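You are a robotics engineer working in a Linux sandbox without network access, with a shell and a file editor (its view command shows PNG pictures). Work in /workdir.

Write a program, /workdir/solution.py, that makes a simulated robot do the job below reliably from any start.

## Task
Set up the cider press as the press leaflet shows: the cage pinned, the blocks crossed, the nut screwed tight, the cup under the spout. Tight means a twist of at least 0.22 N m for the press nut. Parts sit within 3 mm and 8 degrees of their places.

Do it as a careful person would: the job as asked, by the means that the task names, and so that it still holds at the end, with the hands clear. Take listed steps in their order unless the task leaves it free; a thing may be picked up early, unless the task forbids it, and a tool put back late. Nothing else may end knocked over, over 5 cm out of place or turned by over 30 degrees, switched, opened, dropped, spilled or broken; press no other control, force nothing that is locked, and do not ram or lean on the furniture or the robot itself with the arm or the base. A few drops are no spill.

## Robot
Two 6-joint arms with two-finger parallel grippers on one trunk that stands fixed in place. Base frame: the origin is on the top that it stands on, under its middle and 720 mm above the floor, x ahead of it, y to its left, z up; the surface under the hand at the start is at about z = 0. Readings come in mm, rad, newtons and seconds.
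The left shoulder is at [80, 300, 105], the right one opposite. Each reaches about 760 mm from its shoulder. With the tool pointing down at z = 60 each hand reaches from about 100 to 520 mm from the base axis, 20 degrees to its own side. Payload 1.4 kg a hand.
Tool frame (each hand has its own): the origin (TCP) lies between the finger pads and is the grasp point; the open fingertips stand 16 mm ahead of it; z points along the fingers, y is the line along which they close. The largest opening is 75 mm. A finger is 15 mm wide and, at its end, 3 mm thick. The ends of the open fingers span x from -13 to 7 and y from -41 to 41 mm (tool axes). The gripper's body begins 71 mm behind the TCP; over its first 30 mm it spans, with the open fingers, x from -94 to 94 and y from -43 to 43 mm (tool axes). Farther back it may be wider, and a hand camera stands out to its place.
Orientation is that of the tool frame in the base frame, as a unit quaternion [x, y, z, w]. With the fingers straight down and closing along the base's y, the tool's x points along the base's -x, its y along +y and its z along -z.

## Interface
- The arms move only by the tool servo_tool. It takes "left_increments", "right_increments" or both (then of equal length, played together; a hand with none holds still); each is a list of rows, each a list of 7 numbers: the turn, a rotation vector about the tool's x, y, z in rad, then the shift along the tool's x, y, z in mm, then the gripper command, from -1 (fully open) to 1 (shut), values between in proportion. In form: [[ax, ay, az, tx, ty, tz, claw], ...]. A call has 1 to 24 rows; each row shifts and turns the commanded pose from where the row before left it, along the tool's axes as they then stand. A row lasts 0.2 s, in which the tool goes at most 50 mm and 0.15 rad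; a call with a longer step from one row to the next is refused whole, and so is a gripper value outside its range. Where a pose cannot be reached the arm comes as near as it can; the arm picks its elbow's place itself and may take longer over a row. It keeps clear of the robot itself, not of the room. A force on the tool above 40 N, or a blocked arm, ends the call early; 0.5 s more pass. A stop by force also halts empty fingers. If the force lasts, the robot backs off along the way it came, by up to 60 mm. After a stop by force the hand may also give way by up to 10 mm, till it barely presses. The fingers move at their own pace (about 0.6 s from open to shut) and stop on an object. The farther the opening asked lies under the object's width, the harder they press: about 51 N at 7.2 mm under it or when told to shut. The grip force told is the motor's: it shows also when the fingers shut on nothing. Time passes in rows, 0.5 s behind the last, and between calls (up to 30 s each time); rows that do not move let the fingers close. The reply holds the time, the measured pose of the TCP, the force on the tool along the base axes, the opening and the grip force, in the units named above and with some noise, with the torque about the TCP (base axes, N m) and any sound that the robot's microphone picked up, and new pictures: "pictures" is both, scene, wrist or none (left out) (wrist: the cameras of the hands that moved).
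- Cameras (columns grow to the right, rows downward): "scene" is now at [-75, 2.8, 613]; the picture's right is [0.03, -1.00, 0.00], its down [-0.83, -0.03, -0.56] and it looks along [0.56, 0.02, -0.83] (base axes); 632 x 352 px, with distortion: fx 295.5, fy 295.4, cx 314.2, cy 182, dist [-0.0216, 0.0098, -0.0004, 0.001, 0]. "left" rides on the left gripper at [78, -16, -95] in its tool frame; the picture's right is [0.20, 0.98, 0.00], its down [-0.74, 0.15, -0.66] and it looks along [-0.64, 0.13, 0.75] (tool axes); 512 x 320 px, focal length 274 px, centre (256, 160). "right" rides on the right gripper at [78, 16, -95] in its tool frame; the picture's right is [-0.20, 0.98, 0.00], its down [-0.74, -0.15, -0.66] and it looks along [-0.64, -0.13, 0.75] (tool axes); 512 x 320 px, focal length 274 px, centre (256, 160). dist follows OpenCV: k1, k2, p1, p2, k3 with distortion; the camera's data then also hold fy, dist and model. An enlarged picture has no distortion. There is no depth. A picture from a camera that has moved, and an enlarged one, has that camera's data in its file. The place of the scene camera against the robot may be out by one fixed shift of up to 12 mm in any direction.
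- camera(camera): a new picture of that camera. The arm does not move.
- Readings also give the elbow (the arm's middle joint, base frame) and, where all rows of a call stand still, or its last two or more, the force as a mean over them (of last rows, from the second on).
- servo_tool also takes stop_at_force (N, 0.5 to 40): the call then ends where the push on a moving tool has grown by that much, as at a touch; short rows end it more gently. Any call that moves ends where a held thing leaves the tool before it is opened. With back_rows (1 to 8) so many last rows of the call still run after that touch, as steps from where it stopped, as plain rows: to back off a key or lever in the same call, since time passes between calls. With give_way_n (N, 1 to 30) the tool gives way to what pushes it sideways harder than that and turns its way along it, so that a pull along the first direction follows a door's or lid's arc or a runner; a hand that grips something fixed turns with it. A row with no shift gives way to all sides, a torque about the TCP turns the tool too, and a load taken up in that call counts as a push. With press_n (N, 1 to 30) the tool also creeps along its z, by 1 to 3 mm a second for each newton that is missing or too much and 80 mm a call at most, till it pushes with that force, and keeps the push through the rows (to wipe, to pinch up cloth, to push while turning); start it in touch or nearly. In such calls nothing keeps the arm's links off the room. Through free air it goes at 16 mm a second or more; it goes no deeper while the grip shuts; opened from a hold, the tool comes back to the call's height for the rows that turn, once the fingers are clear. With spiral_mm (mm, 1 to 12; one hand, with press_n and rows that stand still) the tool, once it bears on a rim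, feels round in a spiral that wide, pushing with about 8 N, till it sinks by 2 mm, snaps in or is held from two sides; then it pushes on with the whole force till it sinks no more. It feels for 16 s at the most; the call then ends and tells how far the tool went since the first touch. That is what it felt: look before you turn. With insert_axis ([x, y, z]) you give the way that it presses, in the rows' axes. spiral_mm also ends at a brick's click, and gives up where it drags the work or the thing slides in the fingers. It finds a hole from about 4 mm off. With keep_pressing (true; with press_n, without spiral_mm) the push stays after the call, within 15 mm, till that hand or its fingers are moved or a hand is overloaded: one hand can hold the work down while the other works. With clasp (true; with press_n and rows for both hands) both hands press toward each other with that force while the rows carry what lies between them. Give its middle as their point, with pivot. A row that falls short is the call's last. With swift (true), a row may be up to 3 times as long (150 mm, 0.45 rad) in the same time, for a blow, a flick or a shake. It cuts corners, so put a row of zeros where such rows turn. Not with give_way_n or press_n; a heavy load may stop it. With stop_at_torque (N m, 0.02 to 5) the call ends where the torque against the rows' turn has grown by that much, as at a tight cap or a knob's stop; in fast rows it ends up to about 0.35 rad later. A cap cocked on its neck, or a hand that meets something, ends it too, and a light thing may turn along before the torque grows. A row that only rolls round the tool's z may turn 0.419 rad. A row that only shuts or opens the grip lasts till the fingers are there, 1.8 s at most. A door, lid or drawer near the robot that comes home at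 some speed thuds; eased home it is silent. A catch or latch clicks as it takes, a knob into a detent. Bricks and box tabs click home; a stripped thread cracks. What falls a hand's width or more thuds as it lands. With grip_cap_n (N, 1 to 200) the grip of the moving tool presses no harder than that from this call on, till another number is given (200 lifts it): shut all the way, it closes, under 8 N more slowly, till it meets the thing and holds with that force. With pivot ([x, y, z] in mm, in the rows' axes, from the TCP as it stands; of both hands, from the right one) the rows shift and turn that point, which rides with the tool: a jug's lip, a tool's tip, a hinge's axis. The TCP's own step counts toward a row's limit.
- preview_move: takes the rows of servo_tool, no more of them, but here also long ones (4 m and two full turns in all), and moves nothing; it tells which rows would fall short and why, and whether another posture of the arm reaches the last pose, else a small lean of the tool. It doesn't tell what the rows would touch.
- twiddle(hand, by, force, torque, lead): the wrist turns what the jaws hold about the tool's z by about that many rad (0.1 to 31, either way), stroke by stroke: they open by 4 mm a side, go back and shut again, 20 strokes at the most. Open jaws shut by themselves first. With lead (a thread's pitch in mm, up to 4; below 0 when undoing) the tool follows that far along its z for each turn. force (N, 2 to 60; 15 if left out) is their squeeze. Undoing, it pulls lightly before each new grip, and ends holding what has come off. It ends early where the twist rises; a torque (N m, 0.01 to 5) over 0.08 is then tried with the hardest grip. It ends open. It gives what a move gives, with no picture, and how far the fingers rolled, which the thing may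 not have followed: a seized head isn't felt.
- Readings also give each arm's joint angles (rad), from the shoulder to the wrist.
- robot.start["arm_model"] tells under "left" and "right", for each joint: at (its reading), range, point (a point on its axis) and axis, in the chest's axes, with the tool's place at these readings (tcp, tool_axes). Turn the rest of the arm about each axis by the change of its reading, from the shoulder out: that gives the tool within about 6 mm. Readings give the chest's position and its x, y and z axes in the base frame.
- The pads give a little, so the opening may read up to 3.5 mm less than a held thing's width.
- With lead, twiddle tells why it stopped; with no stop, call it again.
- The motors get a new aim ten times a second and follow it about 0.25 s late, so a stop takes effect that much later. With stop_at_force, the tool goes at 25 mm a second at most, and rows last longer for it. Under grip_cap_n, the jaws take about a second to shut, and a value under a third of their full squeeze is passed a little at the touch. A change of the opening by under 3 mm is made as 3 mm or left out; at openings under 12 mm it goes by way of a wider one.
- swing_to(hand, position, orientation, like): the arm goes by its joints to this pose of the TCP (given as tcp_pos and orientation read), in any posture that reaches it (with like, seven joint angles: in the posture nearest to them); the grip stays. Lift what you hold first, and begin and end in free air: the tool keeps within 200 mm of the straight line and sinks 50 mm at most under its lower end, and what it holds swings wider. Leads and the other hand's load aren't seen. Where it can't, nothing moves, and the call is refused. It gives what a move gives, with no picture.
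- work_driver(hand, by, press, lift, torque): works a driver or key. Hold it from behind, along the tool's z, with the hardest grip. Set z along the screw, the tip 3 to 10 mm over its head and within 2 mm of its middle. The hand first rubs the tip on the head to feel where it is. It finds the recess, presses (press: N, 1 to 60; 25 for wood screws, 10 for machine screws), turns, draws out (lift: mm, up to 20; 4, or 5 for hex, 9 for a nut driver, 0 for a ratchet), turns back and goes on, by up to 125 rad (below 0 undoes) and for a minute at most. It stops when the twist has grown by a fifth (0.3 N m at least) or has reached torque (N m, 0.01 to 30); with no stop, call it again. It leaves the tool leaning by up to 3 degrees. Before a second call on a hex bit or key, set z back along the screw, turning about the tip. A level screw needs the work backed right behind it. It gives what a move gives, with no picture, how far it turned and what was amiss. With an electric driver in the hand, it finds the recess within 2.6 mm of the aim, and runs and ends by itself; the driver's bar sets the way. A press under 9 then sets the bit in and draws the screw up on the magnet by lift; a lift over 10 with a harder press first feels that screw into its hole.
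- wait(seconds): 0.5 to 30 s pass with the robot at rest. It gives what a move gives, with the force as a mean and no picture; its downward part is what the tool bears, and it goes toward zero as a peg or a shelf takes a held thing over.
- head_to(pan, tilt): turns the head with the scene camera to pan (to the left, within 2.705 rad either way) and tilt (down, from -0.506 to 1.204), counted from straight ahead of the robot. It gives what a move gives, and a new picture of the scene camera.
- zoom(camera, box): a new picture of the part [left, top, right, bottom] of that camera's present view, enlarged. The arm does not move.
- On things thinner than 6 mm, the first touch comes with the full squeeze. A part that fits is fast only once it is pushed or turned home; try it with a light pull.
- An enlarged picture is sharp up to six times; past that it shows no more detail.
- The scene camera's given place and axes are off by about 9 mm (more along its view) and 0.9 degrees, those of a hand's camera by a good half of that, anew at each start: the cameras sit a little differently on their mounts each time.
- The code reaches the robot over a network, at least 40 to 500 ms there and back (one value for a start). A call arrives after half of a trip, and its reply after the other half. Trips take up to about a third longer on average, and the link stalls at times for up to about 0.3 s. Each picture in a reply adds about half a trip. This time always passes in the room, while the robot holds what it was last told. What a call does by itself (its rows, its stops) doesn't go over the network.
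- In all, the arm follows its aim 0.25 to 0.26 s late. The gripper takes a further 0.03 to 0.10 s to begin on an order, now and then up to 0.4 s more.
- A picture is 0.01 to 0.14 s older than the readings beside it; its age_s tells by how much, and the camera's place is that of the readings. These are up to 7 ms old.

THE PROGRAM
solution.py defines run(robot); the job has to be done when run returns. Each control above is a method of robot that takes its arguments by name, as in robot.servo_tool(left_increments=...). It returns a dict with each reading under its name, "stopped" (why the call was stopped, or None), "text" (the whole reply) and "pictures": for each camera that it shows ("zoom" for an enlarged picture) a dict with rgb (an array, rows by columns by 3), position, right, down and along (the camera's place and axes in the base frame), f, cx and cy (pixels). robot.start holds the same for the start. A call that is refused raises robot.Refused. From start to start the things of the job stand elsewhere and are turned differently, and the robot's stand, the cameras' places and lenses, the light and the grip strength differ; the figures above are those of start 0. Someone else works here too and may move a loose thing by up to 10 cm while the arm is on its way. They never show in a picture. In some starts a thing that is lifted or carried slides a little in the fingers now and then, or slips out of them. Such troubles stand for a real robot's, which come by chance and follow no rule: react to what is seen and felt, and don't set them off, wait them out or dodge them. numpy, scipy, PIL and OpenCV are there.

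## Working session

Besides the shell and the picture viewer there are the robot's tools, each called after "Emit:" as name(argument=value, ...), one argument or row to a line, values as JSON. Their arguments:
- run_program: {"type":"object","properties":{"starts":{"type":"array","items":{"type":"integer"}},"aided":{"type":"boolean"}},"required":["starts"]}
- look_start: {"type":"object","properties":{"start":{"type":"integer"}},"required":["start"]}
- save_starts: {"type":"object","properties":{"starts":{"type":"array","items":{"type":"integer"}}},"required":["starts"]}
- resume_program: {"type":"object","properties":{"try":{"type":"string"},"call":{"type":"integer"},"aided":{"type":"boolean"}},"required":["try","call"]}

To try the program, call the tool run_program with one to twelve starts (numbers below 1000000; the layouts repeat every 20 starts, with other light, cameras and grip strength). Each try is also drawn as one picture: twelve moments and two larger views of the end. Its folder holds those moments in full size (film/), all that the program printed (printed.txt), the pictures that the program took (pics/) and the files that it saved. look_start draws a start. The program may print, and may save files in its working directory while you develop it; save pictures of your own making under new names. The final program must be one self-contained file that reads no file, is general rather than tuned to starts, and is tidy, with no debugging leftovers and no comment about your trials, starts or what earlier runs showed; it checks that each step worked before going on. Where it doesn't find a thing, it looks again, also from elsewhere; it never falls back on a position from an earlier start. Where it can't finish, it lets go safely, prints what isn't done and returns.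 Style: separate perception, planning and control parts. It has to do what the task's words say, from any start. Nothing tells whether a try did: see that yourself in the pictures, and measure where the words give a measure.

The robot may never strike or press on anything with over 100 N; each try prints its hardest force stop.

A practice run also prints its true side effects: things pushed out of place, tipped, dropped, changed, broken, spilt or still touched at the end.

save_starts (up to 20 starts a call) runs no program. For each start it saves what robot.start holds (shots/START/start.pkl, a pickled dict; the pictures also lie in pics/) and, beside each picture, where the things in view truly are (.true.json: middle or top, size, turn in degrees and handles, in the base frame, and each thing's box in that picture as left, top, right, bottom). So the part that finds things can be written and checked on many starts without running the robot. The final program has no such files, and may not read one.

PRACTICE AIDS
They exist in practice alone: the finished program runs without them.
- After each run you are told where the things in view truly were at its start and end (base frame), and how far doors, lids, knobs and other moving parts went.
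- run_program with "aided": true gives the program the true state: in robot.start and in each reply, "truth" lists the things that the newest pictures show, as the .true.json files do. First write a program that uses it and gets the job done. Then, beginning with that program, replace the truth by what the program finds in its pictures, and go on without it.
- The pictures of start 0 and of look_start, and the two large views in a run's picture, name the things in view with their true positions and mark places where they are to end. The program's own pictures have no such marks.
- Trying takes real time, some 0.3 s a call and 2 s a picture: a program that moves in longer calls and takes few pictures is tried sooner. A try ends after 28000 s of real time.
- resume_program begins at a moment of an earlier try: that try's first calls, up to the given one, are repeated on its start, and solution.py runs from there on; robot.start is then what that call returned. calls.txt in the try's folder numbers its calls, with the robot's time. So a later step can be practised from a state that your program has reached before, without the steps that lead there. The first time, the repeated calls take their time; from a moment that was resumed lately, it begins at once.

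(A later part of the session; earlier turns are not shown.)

```bash
cd /workdir; wc -l src/*.py; ls dev runs | head -100
```

```text
   180 src/a_geometry.py
   432 src/b_shapes.py
   254 src/c_vision.py
   190 src/d_search.py
   260 src/e_world.py
   214 src/f_watch.py
   485 src/g_plan.py
   135 src/h_control.py
   261 src/i_skills.py
   281 src/j_job.py
  2692 total
dev:
armfit.py
armfit2.py
cal2.py
cal3.py
cal4.py
camoff.py
camoff2.py
common.py
cup.py
det0.py
dims.py
exp8.py
exp9.py
explore.py
fake.py
fake1.py
fing.py
hyst.py
ident.py
kin.py
lag.py
lag2.py
lag3.py
lag4.py
lagfit.py
lagfit2.py
look.py
mklay.py
mont.py
ops8.py
ov.py
perc.py
places.py
plan0.py
plan1.py
plan2.py
rec.py
replay.py
sagfit.py
selfgap.py
selfscan.py
show.py
stats.py
stats2.py
sub.py
surv.py
t1.py
t2.py
t3.py
t4.py
t5.py
t6.py
t7.py
tq.py
ways.py

runs:
002_start1
003_start7
004_start7
005_start16
005_start2
005_start7
006_start1
006_start2
006_start3
006_start5
007_start0
007_start1
007_start10
007_start11
007_start12
007_start13
007_start14
007_start4
007_start6
007_start7
007_start8
007_start9
008_start10
008_start11
008_start13
008_start4
008_start6
008_start7
009_start0
009_start10
009_start11
009_start2
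009_start4
009_start8
```

```bash
cd /workdir; cat src/j_job.py
```

```text
# ======================================================================================
# The job
# ======================================================================================

MOST_TRIES, MOST_TROUBLES, MOST_NUT_MOVES = 7, 16, 24


class Job:
    def __init__(self, robot):
        self.world = World(robot.start)
        self.watcher, self.planner, self.arms = Watcher(robot, self.world), Planner(self.world), Arms(robot, self.world)
        self.skills = Skills(self.world, self.watcher, self.planner, self.arms)
        self.steps, self.tight = leaflet_steps(), False

    # ---- finding things

    def begin(self):
        """Finds the things with the head; then each hand's camera looks at them, which ties the arms to the head."""
        world, watcher = self.world, self.watcher
        for hand in SIDE:
            watcher.calibrate(Picture(self.arms.readings["pictures"][hand], hand))
        self.skills.unfold()
        watcher.aim_head()
        watcher.survey()
        for hand in SIDE:
            own = [world.centre(t) for t in world.of_kind(*PARTS) if (world.centre(t)[1] > 0) == (hand == "left")]
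            views = [(np.median(own, axis=0), 370)] if own else []
            for point, distance in views + [(world.centre(press), 330) for press in world.of_kind(PRESS)]:
                picture = self.skills.look_from(hand, point, distance)
                if picture:
                    watcher.calibrate(picture)
                    watcher.observe(picture, most=10)
        self.look_round(PRESS, *PARTS)

    def look_round(self, *kinds):
        """While things of these kinds are missing, the hands look wherever the head does not see."""
        watcher, tried = self.watcher, []
        while set(kinds) & set(watcher.missing()) and len(tried) < 12:
            spots = np.array([p for p in watcher.unseen if all(norm(p - other) > 90 for other in tried)])
            if not len(spots):
                return
            point = spots[(np.linalg.norm(spots[:, None] - spots, axis=-1) < 110).sum(1).argmax()]
            tried.append(point)
            if picture := self.skills.look_from("left" if point[1] > 0 else "right", point):
                watcher.observe(picture)
                watcher.search(picture, (point[:2] - 150, point[:2] + 150))

    def look_for(self, kind):
        """Looks for things of a kind on the table, and also on the press if one has fallen."""
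        self.skills.park()
        self.watcher.survey()
        for press in self.world.of_kind(PRESS) if kind in self.watcher.fallen and kind in self.watcher.missing() else ():
            self.watcher.search_fall(self.world.centre(press))
        self.look_round(kind)

    def look_again(self, kind):
        """Looks for the things of a kind, and at each loose one from near by."""
        self.look_for(kind)
        for thing in self.loose(kind):
            centre = self.world.centre(thing)
            if picture := self.skills.look_from("left" if centre[1] > 0 else "right", centre, 280):
                self.watcher.observe(picture, [thing])

    def review(self):
        """With the arms out of the way, looks closely at the press and at all that is in place."""
        self.skills.park()
        things = [self.press()] + [thing for thing in map(self.occupant, self.steps) if thing]
        self.watcher.zoom_on(apply(self.world.pose(self.press()), [-30, 0, 110]), 130, things)

    # ---- what is where

    def press(self):
        if not self.world.of_kind(PRESS):
            raise Trouble("the press is not found")
        return self.world.of_kind(PRESS)[0]

    def goal(self, step):
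        """A part's place. The second half and the pins go by the eyes that are there."""
        world, T = self.world, self.world.pose(self.press()) @ step.place
        if step.kind is HIGH_HALF and (low := self.occupant(self.steps[0])):
            return pose([*world.pose(low)[:2, 3], T[2, 3]], rz(heading(world.pose(low)) + np.pi))
        if step.kind is PIN and all(halves := [self.occupant(s) for s in self.steps[:2]]):
            eyes = [apply(world.pose(half), [side * step.place[0, 3], 0, 56]) for half, side in zip(halves, (1, -1))]
            return pose([*(0.35 * eyes[0] + 0.65 * eyes[1])[:2], T[2, 3]], T[:3, :3])
        return T

    def occupant(self, step):
        """The thing that is at a step's place, well or badly; None if there is none."""
        goal = self.world.pose(self.press()) @ step.place
        for thing in self.world.of_kind(step.kind):
            sideways, upward, angle = step.misfit(self.world.pose(thing), goal)
            if not (thing.lost or thing.hand) and sideways < 16 and -14 < upward < 32 and angle < 0.6:
                return thing

    def loose(self, kind):
        placed = [self.occupant(step) for step in self.steps if step.kind is kind]
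        return [thing for thing in self.world.of_kind(kind) if not thing.lost and thing not in placed]

    def in_place(self, step):
        """Tells whether a step is done. A part that has just been put down is held to closer limits than the task's."""
        thing = self.occupant(step)
        if not thing or step.kind is NUT:
            return bool(thing) and self.tight
        sideways, upward, angle = step.misfit(self.world.pose(thing), self.goal(step))
        share = 1.0 if step.passed else min(0.45 + 0.15 * step.tries, 0.95)
        step.passed = sideways < 3 * share and abs(upward) < 3 and angle < 0.135 * share
        return step.passed

    def locked(self, step):
        """The pins hold the cage, and the nut holds the stack."""
        holders = [s for s in self.steps if s.kind is (PIN if step.kind in HALVES else NUT if step.kind in STACKED else None)]
        return bool(holders) and all(map(self.occupant, holders))

    def next_step(self):
        return next((step for step in self.steps if not self.in_place(step) and not self.locked(step)), None)

    def way(self, step):
        return step.way @ self.goal(step)[:3, :3].T

    def landmarks(self, step):
        halves = [self.occupant(s) for s in self.steps[:2] if step.kind in HALVES + (PIN, LID) and s is not step]
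        return [self.press(), *filter(None, halves)]

    def site(self, step, thing, way=None, turned=None):
        return Site(self.planner, thing, lambda: self.goal(step), self.way(step) if way is None else way, RELEASE_ROOM,
                    turned or step.spins, self.landmarks(step))

    # ---- doing a step

    def plan(self, step):
        """The best way to bring a part to a step's place. One that lies on the press comes first."""
        world, planner, there = self.world, self.planner, self.occupant(step)
        picks = [planner.pick_site(there, self.way(step))] if there else map(planner.pick_site, self.loose(step.kind))
        plans = filter(None, (planner.transfer(pick, self.site(step, pick.thing)) for pick in picks))
        axis = world.pose(self.press())[:2, 3]
        return min(plans, key=lambda plan: plan.cost - 10 * (norm(world.centre(plan.thing)[:2] - axis) < 105), default=None)

    def pull_near(self, kind):
        for thing in self.loose(kind) if kind in (PLATE, WASHER) else ():
            if how := self.planner.drag(thing):
                self.skills.drag(thing, *how)

    def dare_more(self, _):
        self.planner.least_room = SCANT_ROOM

    def make_room(self):
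        """Parts that lie so near the press that it would bar the hand once it is built up are moved away first."""
        world, planner, press = self.world, self.planner, self.world.pose(self.press())
        for kind, step in {step.kind: step for step in self.steps[2:]}.items():
            ahead = [s.kind.shape.solids.at(press @ s.place) for s in self.steps[:self.steps.index(step)]]
            for thing in self.loose(kind):
                if norm((world.centre(thing) - press[:3, 3])[:2]) < 290 and not planner.taking(planner.pick_site(thing, ahead=ahead), 3.5):
                    if plan := planner.transfer(planner.pick_site(thing), self.site(step, thing), ahead):
                        self.skills.take(plan)
                        self.skills.put(planner.spot_site(thing, plan.spot, RELEASE_ROOM), surely=False)

    def bring(self, step):
        """Takes a part, anew from a spot on the table if no one grip will do, and puts it in its place."""
        skills = self.skills
        for _ in range(3):
            self.planner.least_room = USUAL_ROOM
            plan = self.plan(step)
            for remedy in (self.look_again, self.pull_near, self.dare_more):
                if not plan:
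                    remedy(step.kind)
                    plan = self.plan(step)
            if not plan:
                raise Trouble(f"no {step.kind.name} is found within reach")
            skills.take(plan)
            if plan.spot is None:
                return skills.put(self.site(step, plan.thing))
            skills.put(self.planner.spot_site(plan.thing, plan.spot, RELEASE_ROOM), surely=False)
        raise Trouble(f"no grip on the {step.kind.name} suits its place")

    def take_up(self, thing, way):
        plan = self.planner.taking(self.planner.pick_site(thing, way))
        if not plan:
            raise Trouble(f"the fingers cannot get at the {thing.kind.name}")
        self.skills.take(plan)

    def adjust(self, step, thing):
        """Lifts a part a little and puts it right."""
        self.take_up(thing, [3 * UP])
        return self.skills.put(self.site(step, thing, [3 * UP], [step.nearest_spin(self.world.pose(thing), self.goal(step))]))

    def screw(self, step, nut):
        """Runs the nut down till about a turn is left, and does the rest in a grip, which does not push the press."""
        def turns_left():
            height = (inv(self.world.pose(self.press())) @ self.world.pose(nut))[2, 3]
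            return (min(height, THREAD_START - PITCH * nut.turns) - NUT_SEAT) / PITCH

        if nut.misses:
            self.skills.park()
            self.watcher.find_turn(nut, self.watcher.scene_picture(self.world.centre(nut), 65))
        for _ in range(MOST_NUT_MOVES):
            if turns_left() > 1.5:
                self.skills.stir(nut, 2 * np.pi * min(turns_left() - 0.85, 3.0), self.landmarks(step))
            elif self.skills.stroke(nut, self.landmarks(step)):
                self.tight = True
                return
        raise Trouble("the nut does not seat")

    def do(self, step):
        thing = self.occupant(step)
        sideways, upward, angle = step.misfit(self.world.pose(thing), self.goal(step)) if thing else (np.inf,) * 3
        if step.kind is NUT and thing and (thing.turns or (sideways < 3 and upward < 3 and angle < 0.12)):
            return self.screw(step, thing)
        for other in reversed(self.steps):
            if other.lies_on(step) and (cover := self.occupant(other)):
                self.take_up(cover, self.way(other))
                self.skills.set_down(cover)
        near = sideways < 8 and abs(upward) < 3 and step.kind not in (PIN, NUT)
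        if not (self.adjust(step, thing) if near else self.bring(step)):
            raise Trouble(f"{step.name} does not show in its place")

    def recover(self):
        """Gets the hands free and clear, and looks at everything anew."""
        world, skills, watcher = self.world, self.skills, self.watcher
        for hand in SIDE:
            skills.withdraw(hand)
            if self.arms.load[hand]:
                skills.set_down(self.arms.load[hand])
        skills.park()
        world.jolt(1.0, 0.02)
        for thing in [thing for thing in world.things if thing.fallen]:
            world.things.remove(thing)
            watcher.fallen.add(thing.kind)
            watcher.search_fall(world.centre(thing))
        watcher.survey()

    def advance(self):
        """Does the first step that is not done. Tells whether there is more to do."""
        if not self.world.of_kind(PRESS):
            self.look_for(PRESS)
        step = self.next_step()
        if not step or step.kind is NUT:
            self.review()
            step = self.next_step()
        if not step or step.tries == MOST_TRIES:
            return False
        if step is self.steps[0]:
            self.make_room()
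        step.tries += 1
        self.do(step)
        return True

    def leave(self):
        """Lets go of whatever is still held, as low as the hand gets, and takes the hands clear."""
        for hand in SIDE:
            if self.arms.load[hand]:
                thing = self.arms.load[hand]
                drop = apply(self.world.pose(thing), thing.shape.hull)[:, 2].min()
                self.arms.glide(hand, [shifted(self.world.tool(hand), -drop * UP)], SLOW, stop_at_force=8)
                self.arms.release(hand, self.arms.width[hand] + PICK_ROOM)
                self.skills.withdraw(hand)
        self.skills.park()

    def report(self):
        found = self.world.of_kind(PRESS)
        left = [step.name for step in self.steps if not (found and self.in_place(step))]
        print("Not done: " + ", ".join(left) + "." if left else "The press is set up.")

    def run(self):
        action, troubles = self.begin, 0
        while action and troubles < MOST_TROUBLES:
            try:
                action = None if action() is False else self.advance
            except Trouble as trouble:
                print(f"Trouble: {trouble}.")
                action, troubles = self.recover, troubles + 1
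        try:
            self.leave()
        except Trouble as trouble:
            print(f"Trouble: {trouble}.")
        self.report()


def run(robot):
    Job(robot).run()
```

```bash
cd /workdir; cat src/i_skills.py
```

```text
# ======================================================================================
# Control: taking, putting and screwing, guided by the pictures
# ======================================================================================

REST = 0.3 * UP  # where a thing is let go, against its place
SEATED_TWIST, MOST_TWIST = 0.25, 0.7  # N m; the readings hold up to about 0.2 of the joints' own friction
HUB_SQUEEZE = 46.0  # N; with this the pads slip round the nut's hub at about twice the twist that is asked


class Skills:
    def __init__(self, world, watcher, planner, arms):
        self.world, self.watcher, self.planner, self.arms = world, watcher, planner, arms
        self.origin = []  # the place on the table that the load came from, if it did

    # ---- getting about

    def go(self, hand, q):
        other = next(h for h in SIDE if h != hand)
        for mover, goal in ((other, PARK), (hand, q)):
            if not self.planner.parked(mover) if goal is PARK else abs(self.world.joints(mover) - goal).max() > 0.01:
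                self.arms.travel(mover, self.planner.route(mover, goal, self.arms.load[mover]))

    def go_to(self, hand, T):
        q = inverse(hand, T)
        if joint_room(q) < 0:
            raise Trouble("a pose is out of reach")
        self.go(hand, q)

    def park(self):
        self.go("left", PARK)

    def unfold(self):
        """From the start, both arms go up and back, out of the head's view."""
        world, arms = self.world, self.arms
        for hand in SIDE:
            arms.follow(hand, [(shifted(world.read[hand], 70 * UP) @ pose(R=ry(-0.45)), FAST)])
            arms.travel(hand, [(world.joints(hand) + (PARK - world.joints(hand)) * n / 12, 1.0) for n in range(1, 13)])

    def withdraw(self, hand):
        """Takes a hand up from whatever it is at."""
        world, arms = self.world, self.arms
        if not self.planner.parked(hand):
            if not arms.load[hand] and arms.claw[hand] == 1 and world.gap[hand] > 3:
                arms.move_fingers(hand, world.gap[hand] + 10)
            arms.travel(hand, [(raised(hand, world.joints(hand), height), 0.2) for height in (20, 40)])

    def back_off(self, hand, near):
        """Takes the fingers out by way of a near pose, to where the hand's camera sees what they have left."""
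        hover = hover_pose(hand, near, round(self.world.gap[hand]), self.planner.obstacles(hand))
        self.arms.glide(hand, [near, hover], 9)

    def look_from(self, hand, point, distance=330.0):
        """Brings a hand's camera to see a point and gives its picture; None if there is no such view."""
        q = self.planner.view(hand, np.array(point, float), distance)
        if q is not None:
            self.go(hand, q)
            return self.watcher.hand_picture(hand)

    def fail(self, hand, tool, why):
        """Gives up a move; the planner then prefers other poses of the tool."""
        self.planner.shunned.append((hand, tool))
        raise Trouble(why)

    # ---- taking

    def reach_for(self, hand, thing, grip):
        """Brings the open fingers round a thing, looking on the way."""
        world, arms, name = self.world, self.arms, thing.kind.name
        planned = world.pose(thing)

        def check_place():
            if thing.lost or norm((world.pose(thing) - planned)[:3, 3]) > 14:
                raise Trouble(f"the {name} is not where it was")

        arms.set_gap(hand, grip.opening(PICK_ROOM))
        self.go_to(hand, hover_pose(hand, near_pose(planned, grip), grip.opening(PICK_ROOM), self.planner.obstacles(hand)))
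        self.watcher.look(hand, [thing])
        check_place()
        arms.glide(hand, [near_pose(world.pose(thing), grip)])
        shown = self.watcher.sees(hand, thing)
        check_place()
        T = world.pose(thing)
        if not shown:
            self.fail(hand, T @ grip.tool, f"the {name} does not show before the fingers")
        if self.planner.pick_site(thing, [10 * UP]).clearance(hand, grip, T) < -3.5:
            raise Trouble(f"there is no room for the fingers at the {name}")
        arrived = arms.settle(hand, near_pose(T, grip), 2.0, 25)
        if not arrived or arms.glide(hand, [T @ grip.tool], SLOW, stop_at_force=TOUCH) or not arms.settle(hand, T @ grip.tool, 1.1):
            self.fail(hand, T @ grip.tool, f"the fingers did not get to the {name}")

    def take(self, plan):
        world, arms, hand, thing = self.world, self.arms, plan.hand, plan.thing
        world.turn_frame(thing, plan.spin)
        self.reach_for(hand, thing, plan.grip)
        self.origin = [] if thing.fitted else [world.pose(thing)]
        self.planner.shunned.append((hand, world.tool(hand)))
        arms.grasp(hand, thing, plan.grip)
        self.planner.shunned.pop()
        way = [shifted(world.tool(hand), shift) for shift in reversed(plan.way)]
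        if arms.glide(hand, way, 8, stop_at_force=30 if thing.fitted else None) or norm((world.tool(hand) - way[-1])[:3, 3]) > 20:
            raise Trouble(f"the {thing.kind.name} does not come free")
        self.watcher.look(hand, [thing])

    def drag(self, thing, hand, tool, shift):
        """Pulls a thing along the table, with a fingertip in its hole."""
        world, arms, planned = self.world, self.arms, self.world.centre(thing)
        arms.set_gap(hand, 0)
        self.go_to(hand, shifted(tool, 20 * UP))
        if not self.watcher.inspect(hand, thing) or norm(world.centre(thing) - planned) > 14:
            raise Trouble(f"the {thing.kind.name} is not where it was")
        tool = shifted(tool, world.centre(thing) - planned)
        arms.settle(hand, shifted(tool, 20 * UP), 1.0, 25)
        arms.glide(hand, [tool], SLOW)
        arms.settle(hand, tool, 0.8)
        first = world.tool(hand)
        arms.glide(hand, [shifted(first, -7 * UP), shifted(first, shift - 7 * UP)], SLOW, stop_at_force=TOUCH)
        T, gone = world.pose(thing), (world.tool(hand) - first)[:3, 3] * [1, 1, 0]
        world.turn_frame(thing, inv(T) @ shifted(T, gone))
        world.loosen(thing, 4, 0.15)
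        self.back_off(hand, shifted(world.tool(hand), 30 * UP))
        if not self.watcher.inspect(hand, thing):
            raise Trouble(f"the {thing.kind.name} did not follow the finger")

    # ---- putting

    def align(self, site, target, within, most):
        """Looks and corrects until the load is at a target, which moves with the estimate. Tells whether it got there."""
        thing, hand = site.thing, site.thing.hand
        for _ in range(3):
            self.watcher.inspect(hand, thing, site.landmarks)
            small = self.arms.miss(hand, target()) < within + 1.2
            if not self.arms.settle(hand, target(), within, most):
                return False
            if small:
                break
        return True

    def lower(self, site, surely=True):
        """Carries the load along a site's way until it is down. Where it meets something it backs out and tries again;
        if it need not go surely to its place, it stays where it meets the ground."""
        world, arms, thing, hand = self.world, self.arms, site.thing, site.thing.hand
        index = site.best(hand, arms.grip(hand), -3.5)[1]
        if index is None:
            raise Trouble(f"the {thing.kind.name} cannot be put down as it is held")

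        def target(shift):
            return shifted(site.goal() @ site.spins[index], shift) @ arms.grip(hand).tool

        way = [*site.way, REST]
        if arms.miss(hand, target(way[0])) > 12:
            self.go_to(hand, target(way[0]))
        for _ in range(3):
            world.loosen(thing, 1.0, 0.03)
            for n, shift in enumerate(way):
                stopped = n > 0 and arms.glide(hand, [target(shift)], SLOW, stop_at_force=TOUCH)
                precise = n > 0 and norm((shift - way[-1])[:2]) < 14 and (n < 2 or shift[2] < 15)
                if stopped or not self.align(site, functools.partial(target, shift), 0.85 if precise else 1.6, 9 if n else 30):
                    break
                if surely and n < len(way) - 1:
                    self.check_load(site, site.goal() @ site.spins[index])
            else:
                return
            if not surely and n == len(way) - 1:
                return
            world.jolt(0.5, 0.005)
            arms.glide(hand, [target(shift) for shift in way[max(n - 1, 0)::-1]], 8)
        self.fail(hand, target(REST), f"the {thing.kind.name} does not go into its place")

    def check_load(self, site, T):
        thing, hand = site.thing, site.thing.hand
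        for mark in site.landmarks:
            if mark.lost or (mark.kind is PRESS and mark.misses > 1):
                raise Trouble(f"the {mark.kind.name} is not where it was")
        if thing.misses > 3 or site.clearance(hand, self.arms.grip(hand), T) < -4.5:
            raise Trouble(f"the {thing.kind.name} has slid in the fingers")

    def let_go(self, site):
        world, arms, thing, hand = self.world, self.arms, site.thing, site.thing.hand
        grip, T = arms.grip(hand), world.pose(thing)
        arms.release(hand, site.opening(hand, grip, T))
        thing.fitted = bool(site.landmarks) and thing.kind is not CUP
        self.back_off(hand, near_pose(T, grip))
        return self.watcher.inspect(hand, thing, site.landmarks)

    def put(self, site, surely=True):
        """Puts the load down at a site. Tells whether it shows there afterwards."""
        self.lower(site, surely)
        return self.let_go(site)

    def set_down(self, thing):
        """Puts the load back where it came from, or else on a free spot."""
        site = self.planner.aside(thing, self.arms.grip(thing.hand), self.origin)
        self.origin = []
        if not site:
            raise Trouble(f"there is no spot for the {thing.kind.name}")
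        self.put(site, surely=False)

    # ---- screwing

    def note_turn(self, nut, angle, doubt):
        """Takes in that the nut has been turned clockwise."""
        nut.turns += angle / (2 * np.pi)
        self.world.turn_frame(nut, pose([0, 0, -PITCH * angle / (2 * np.pi)], rz(-angle)))
        self.world.loosen(nut, 0.2 + 0.06 * angle, [0.005, 0.005, doubt])
        self.world.jolt(0.4, 0.01)

    def stir(self, nut, angle, landmarks):
        """Runs the loose nut down its thread: one fingertip goes round and pushes a wing."""
        world, arms, (hand, R) = self.world, self.arms, self.planner.stir(nut)
        arms.set_gap(hand, 0)
        self.go_to(hand, shifted(stirring(world.pose(nut), R, heading(world.pose(nut)) + np.pi / 2), 28 * UP))
        self.watcher.inspect(hand, nut, landmarks)
        T = world.pose(nut)
        circle = [shifted(stirring(T, R, heading(T) + np.pi / 2 - a), -UP * PITCH * a / (2 * np.pi))
                  for a in np.linspace(0, angle + 1.3, round(6 * angle) + 8)]
        arms.settle(hand, shifted(circle[0], 28 * UP), 1.5, 25)
        if arms.glide(hand, circle[:1], SLOW, stop_at_force=TOUCH) or not arms.settle(hand, circle[0], 1.5):
            raise Trouble("the fingertip did not get between the nut's wings")
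        self.note_turn(nut, angle, 0.3)
        if arms.glide(hand, circle[1:] + circle[-2:-5:-1], 9):
            raise Trouble("the fingertip was stopped on its way round")
        self.back_off(hand, shifted(circle[-4], 26 * UP))
        self.find_nut(hand, nut, landmarks)

    def stroke(self, nut, landmarks):
        """Turns the nut by its hub as far as the arm goes. Where the twist rises it goes on slowly, until the nut stays
        behind while the pads slip round it. Tells whether it is tight."""
        world, arms, (hand, grip, spin, angle) = self.world, self.arms, self.planner.stroke(nut)
        world.turn_frame(nut, spin)
        self.reach_for(hand, nut, grip)
        arms.shut(hand, nut, grip, HUB_SQUEEZE)
        first, twists = world.tool(hand), [0.0]

        def turned():
            return -wrap(heading(world.tool(hand) @ inv(first)) + angle / 2) + angle / 2

        def turn(by, pace, **options):
            axis, T = pose(world.pose(nut)[:3, 3]), world.tool(hand)
            arc = [axis @ pose([0, 0, -PITCH * a / (2 * np.pi)], rz(-a)) @ inv(axis) @ T for a in np.linspace(0, by, round(8 * by) + 2)]
            return arms.glide(hand, arc[1:], pace, **options)

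        if turn(angle, TURNING, stop_at_torque=SEATED_TWIST) or arms.twist(hand) > SEATED_TWIST:
            while len(twists) < 15 and twists[-1] < MOST_TWIST and turned() < angle + 0.05:
                turn(0.03, SLOW)
                twists.append(arms.twist(hand))
        self.note_turn(nut, turned(), 0.05)
        unslipped = heading(world.pose(nut))
        arms.move_fingers(hand, grip.opening(PICK_ROOM))
        self.back_off(hand, shifted(world.tool(hand), 28 * UP))
        shown = self.find_nut(hand, nut, landmarks)
        slip = wrap(2 * (heading(world.pose(nut)) - unslipped)) / 2
        return max(twists) > MOST_TWIST or (shown and max(twists) > 0.3 and 0.16 < slip < 0.7)

    def find_nut(self, hand, nut, landmarks):
        """Looks how the nut stands after it has been turned. Tells whether it shows."""
        picture = self.watcher.hand_picture(hand)
        self.watcher.find_turn(nut, picture)
        focus = [*landmarks, nut]
        return nut in self.watcher.observe(picture, focus) + self.watcher.zoom_on(self.world.centre(nut), 65, focus)
```

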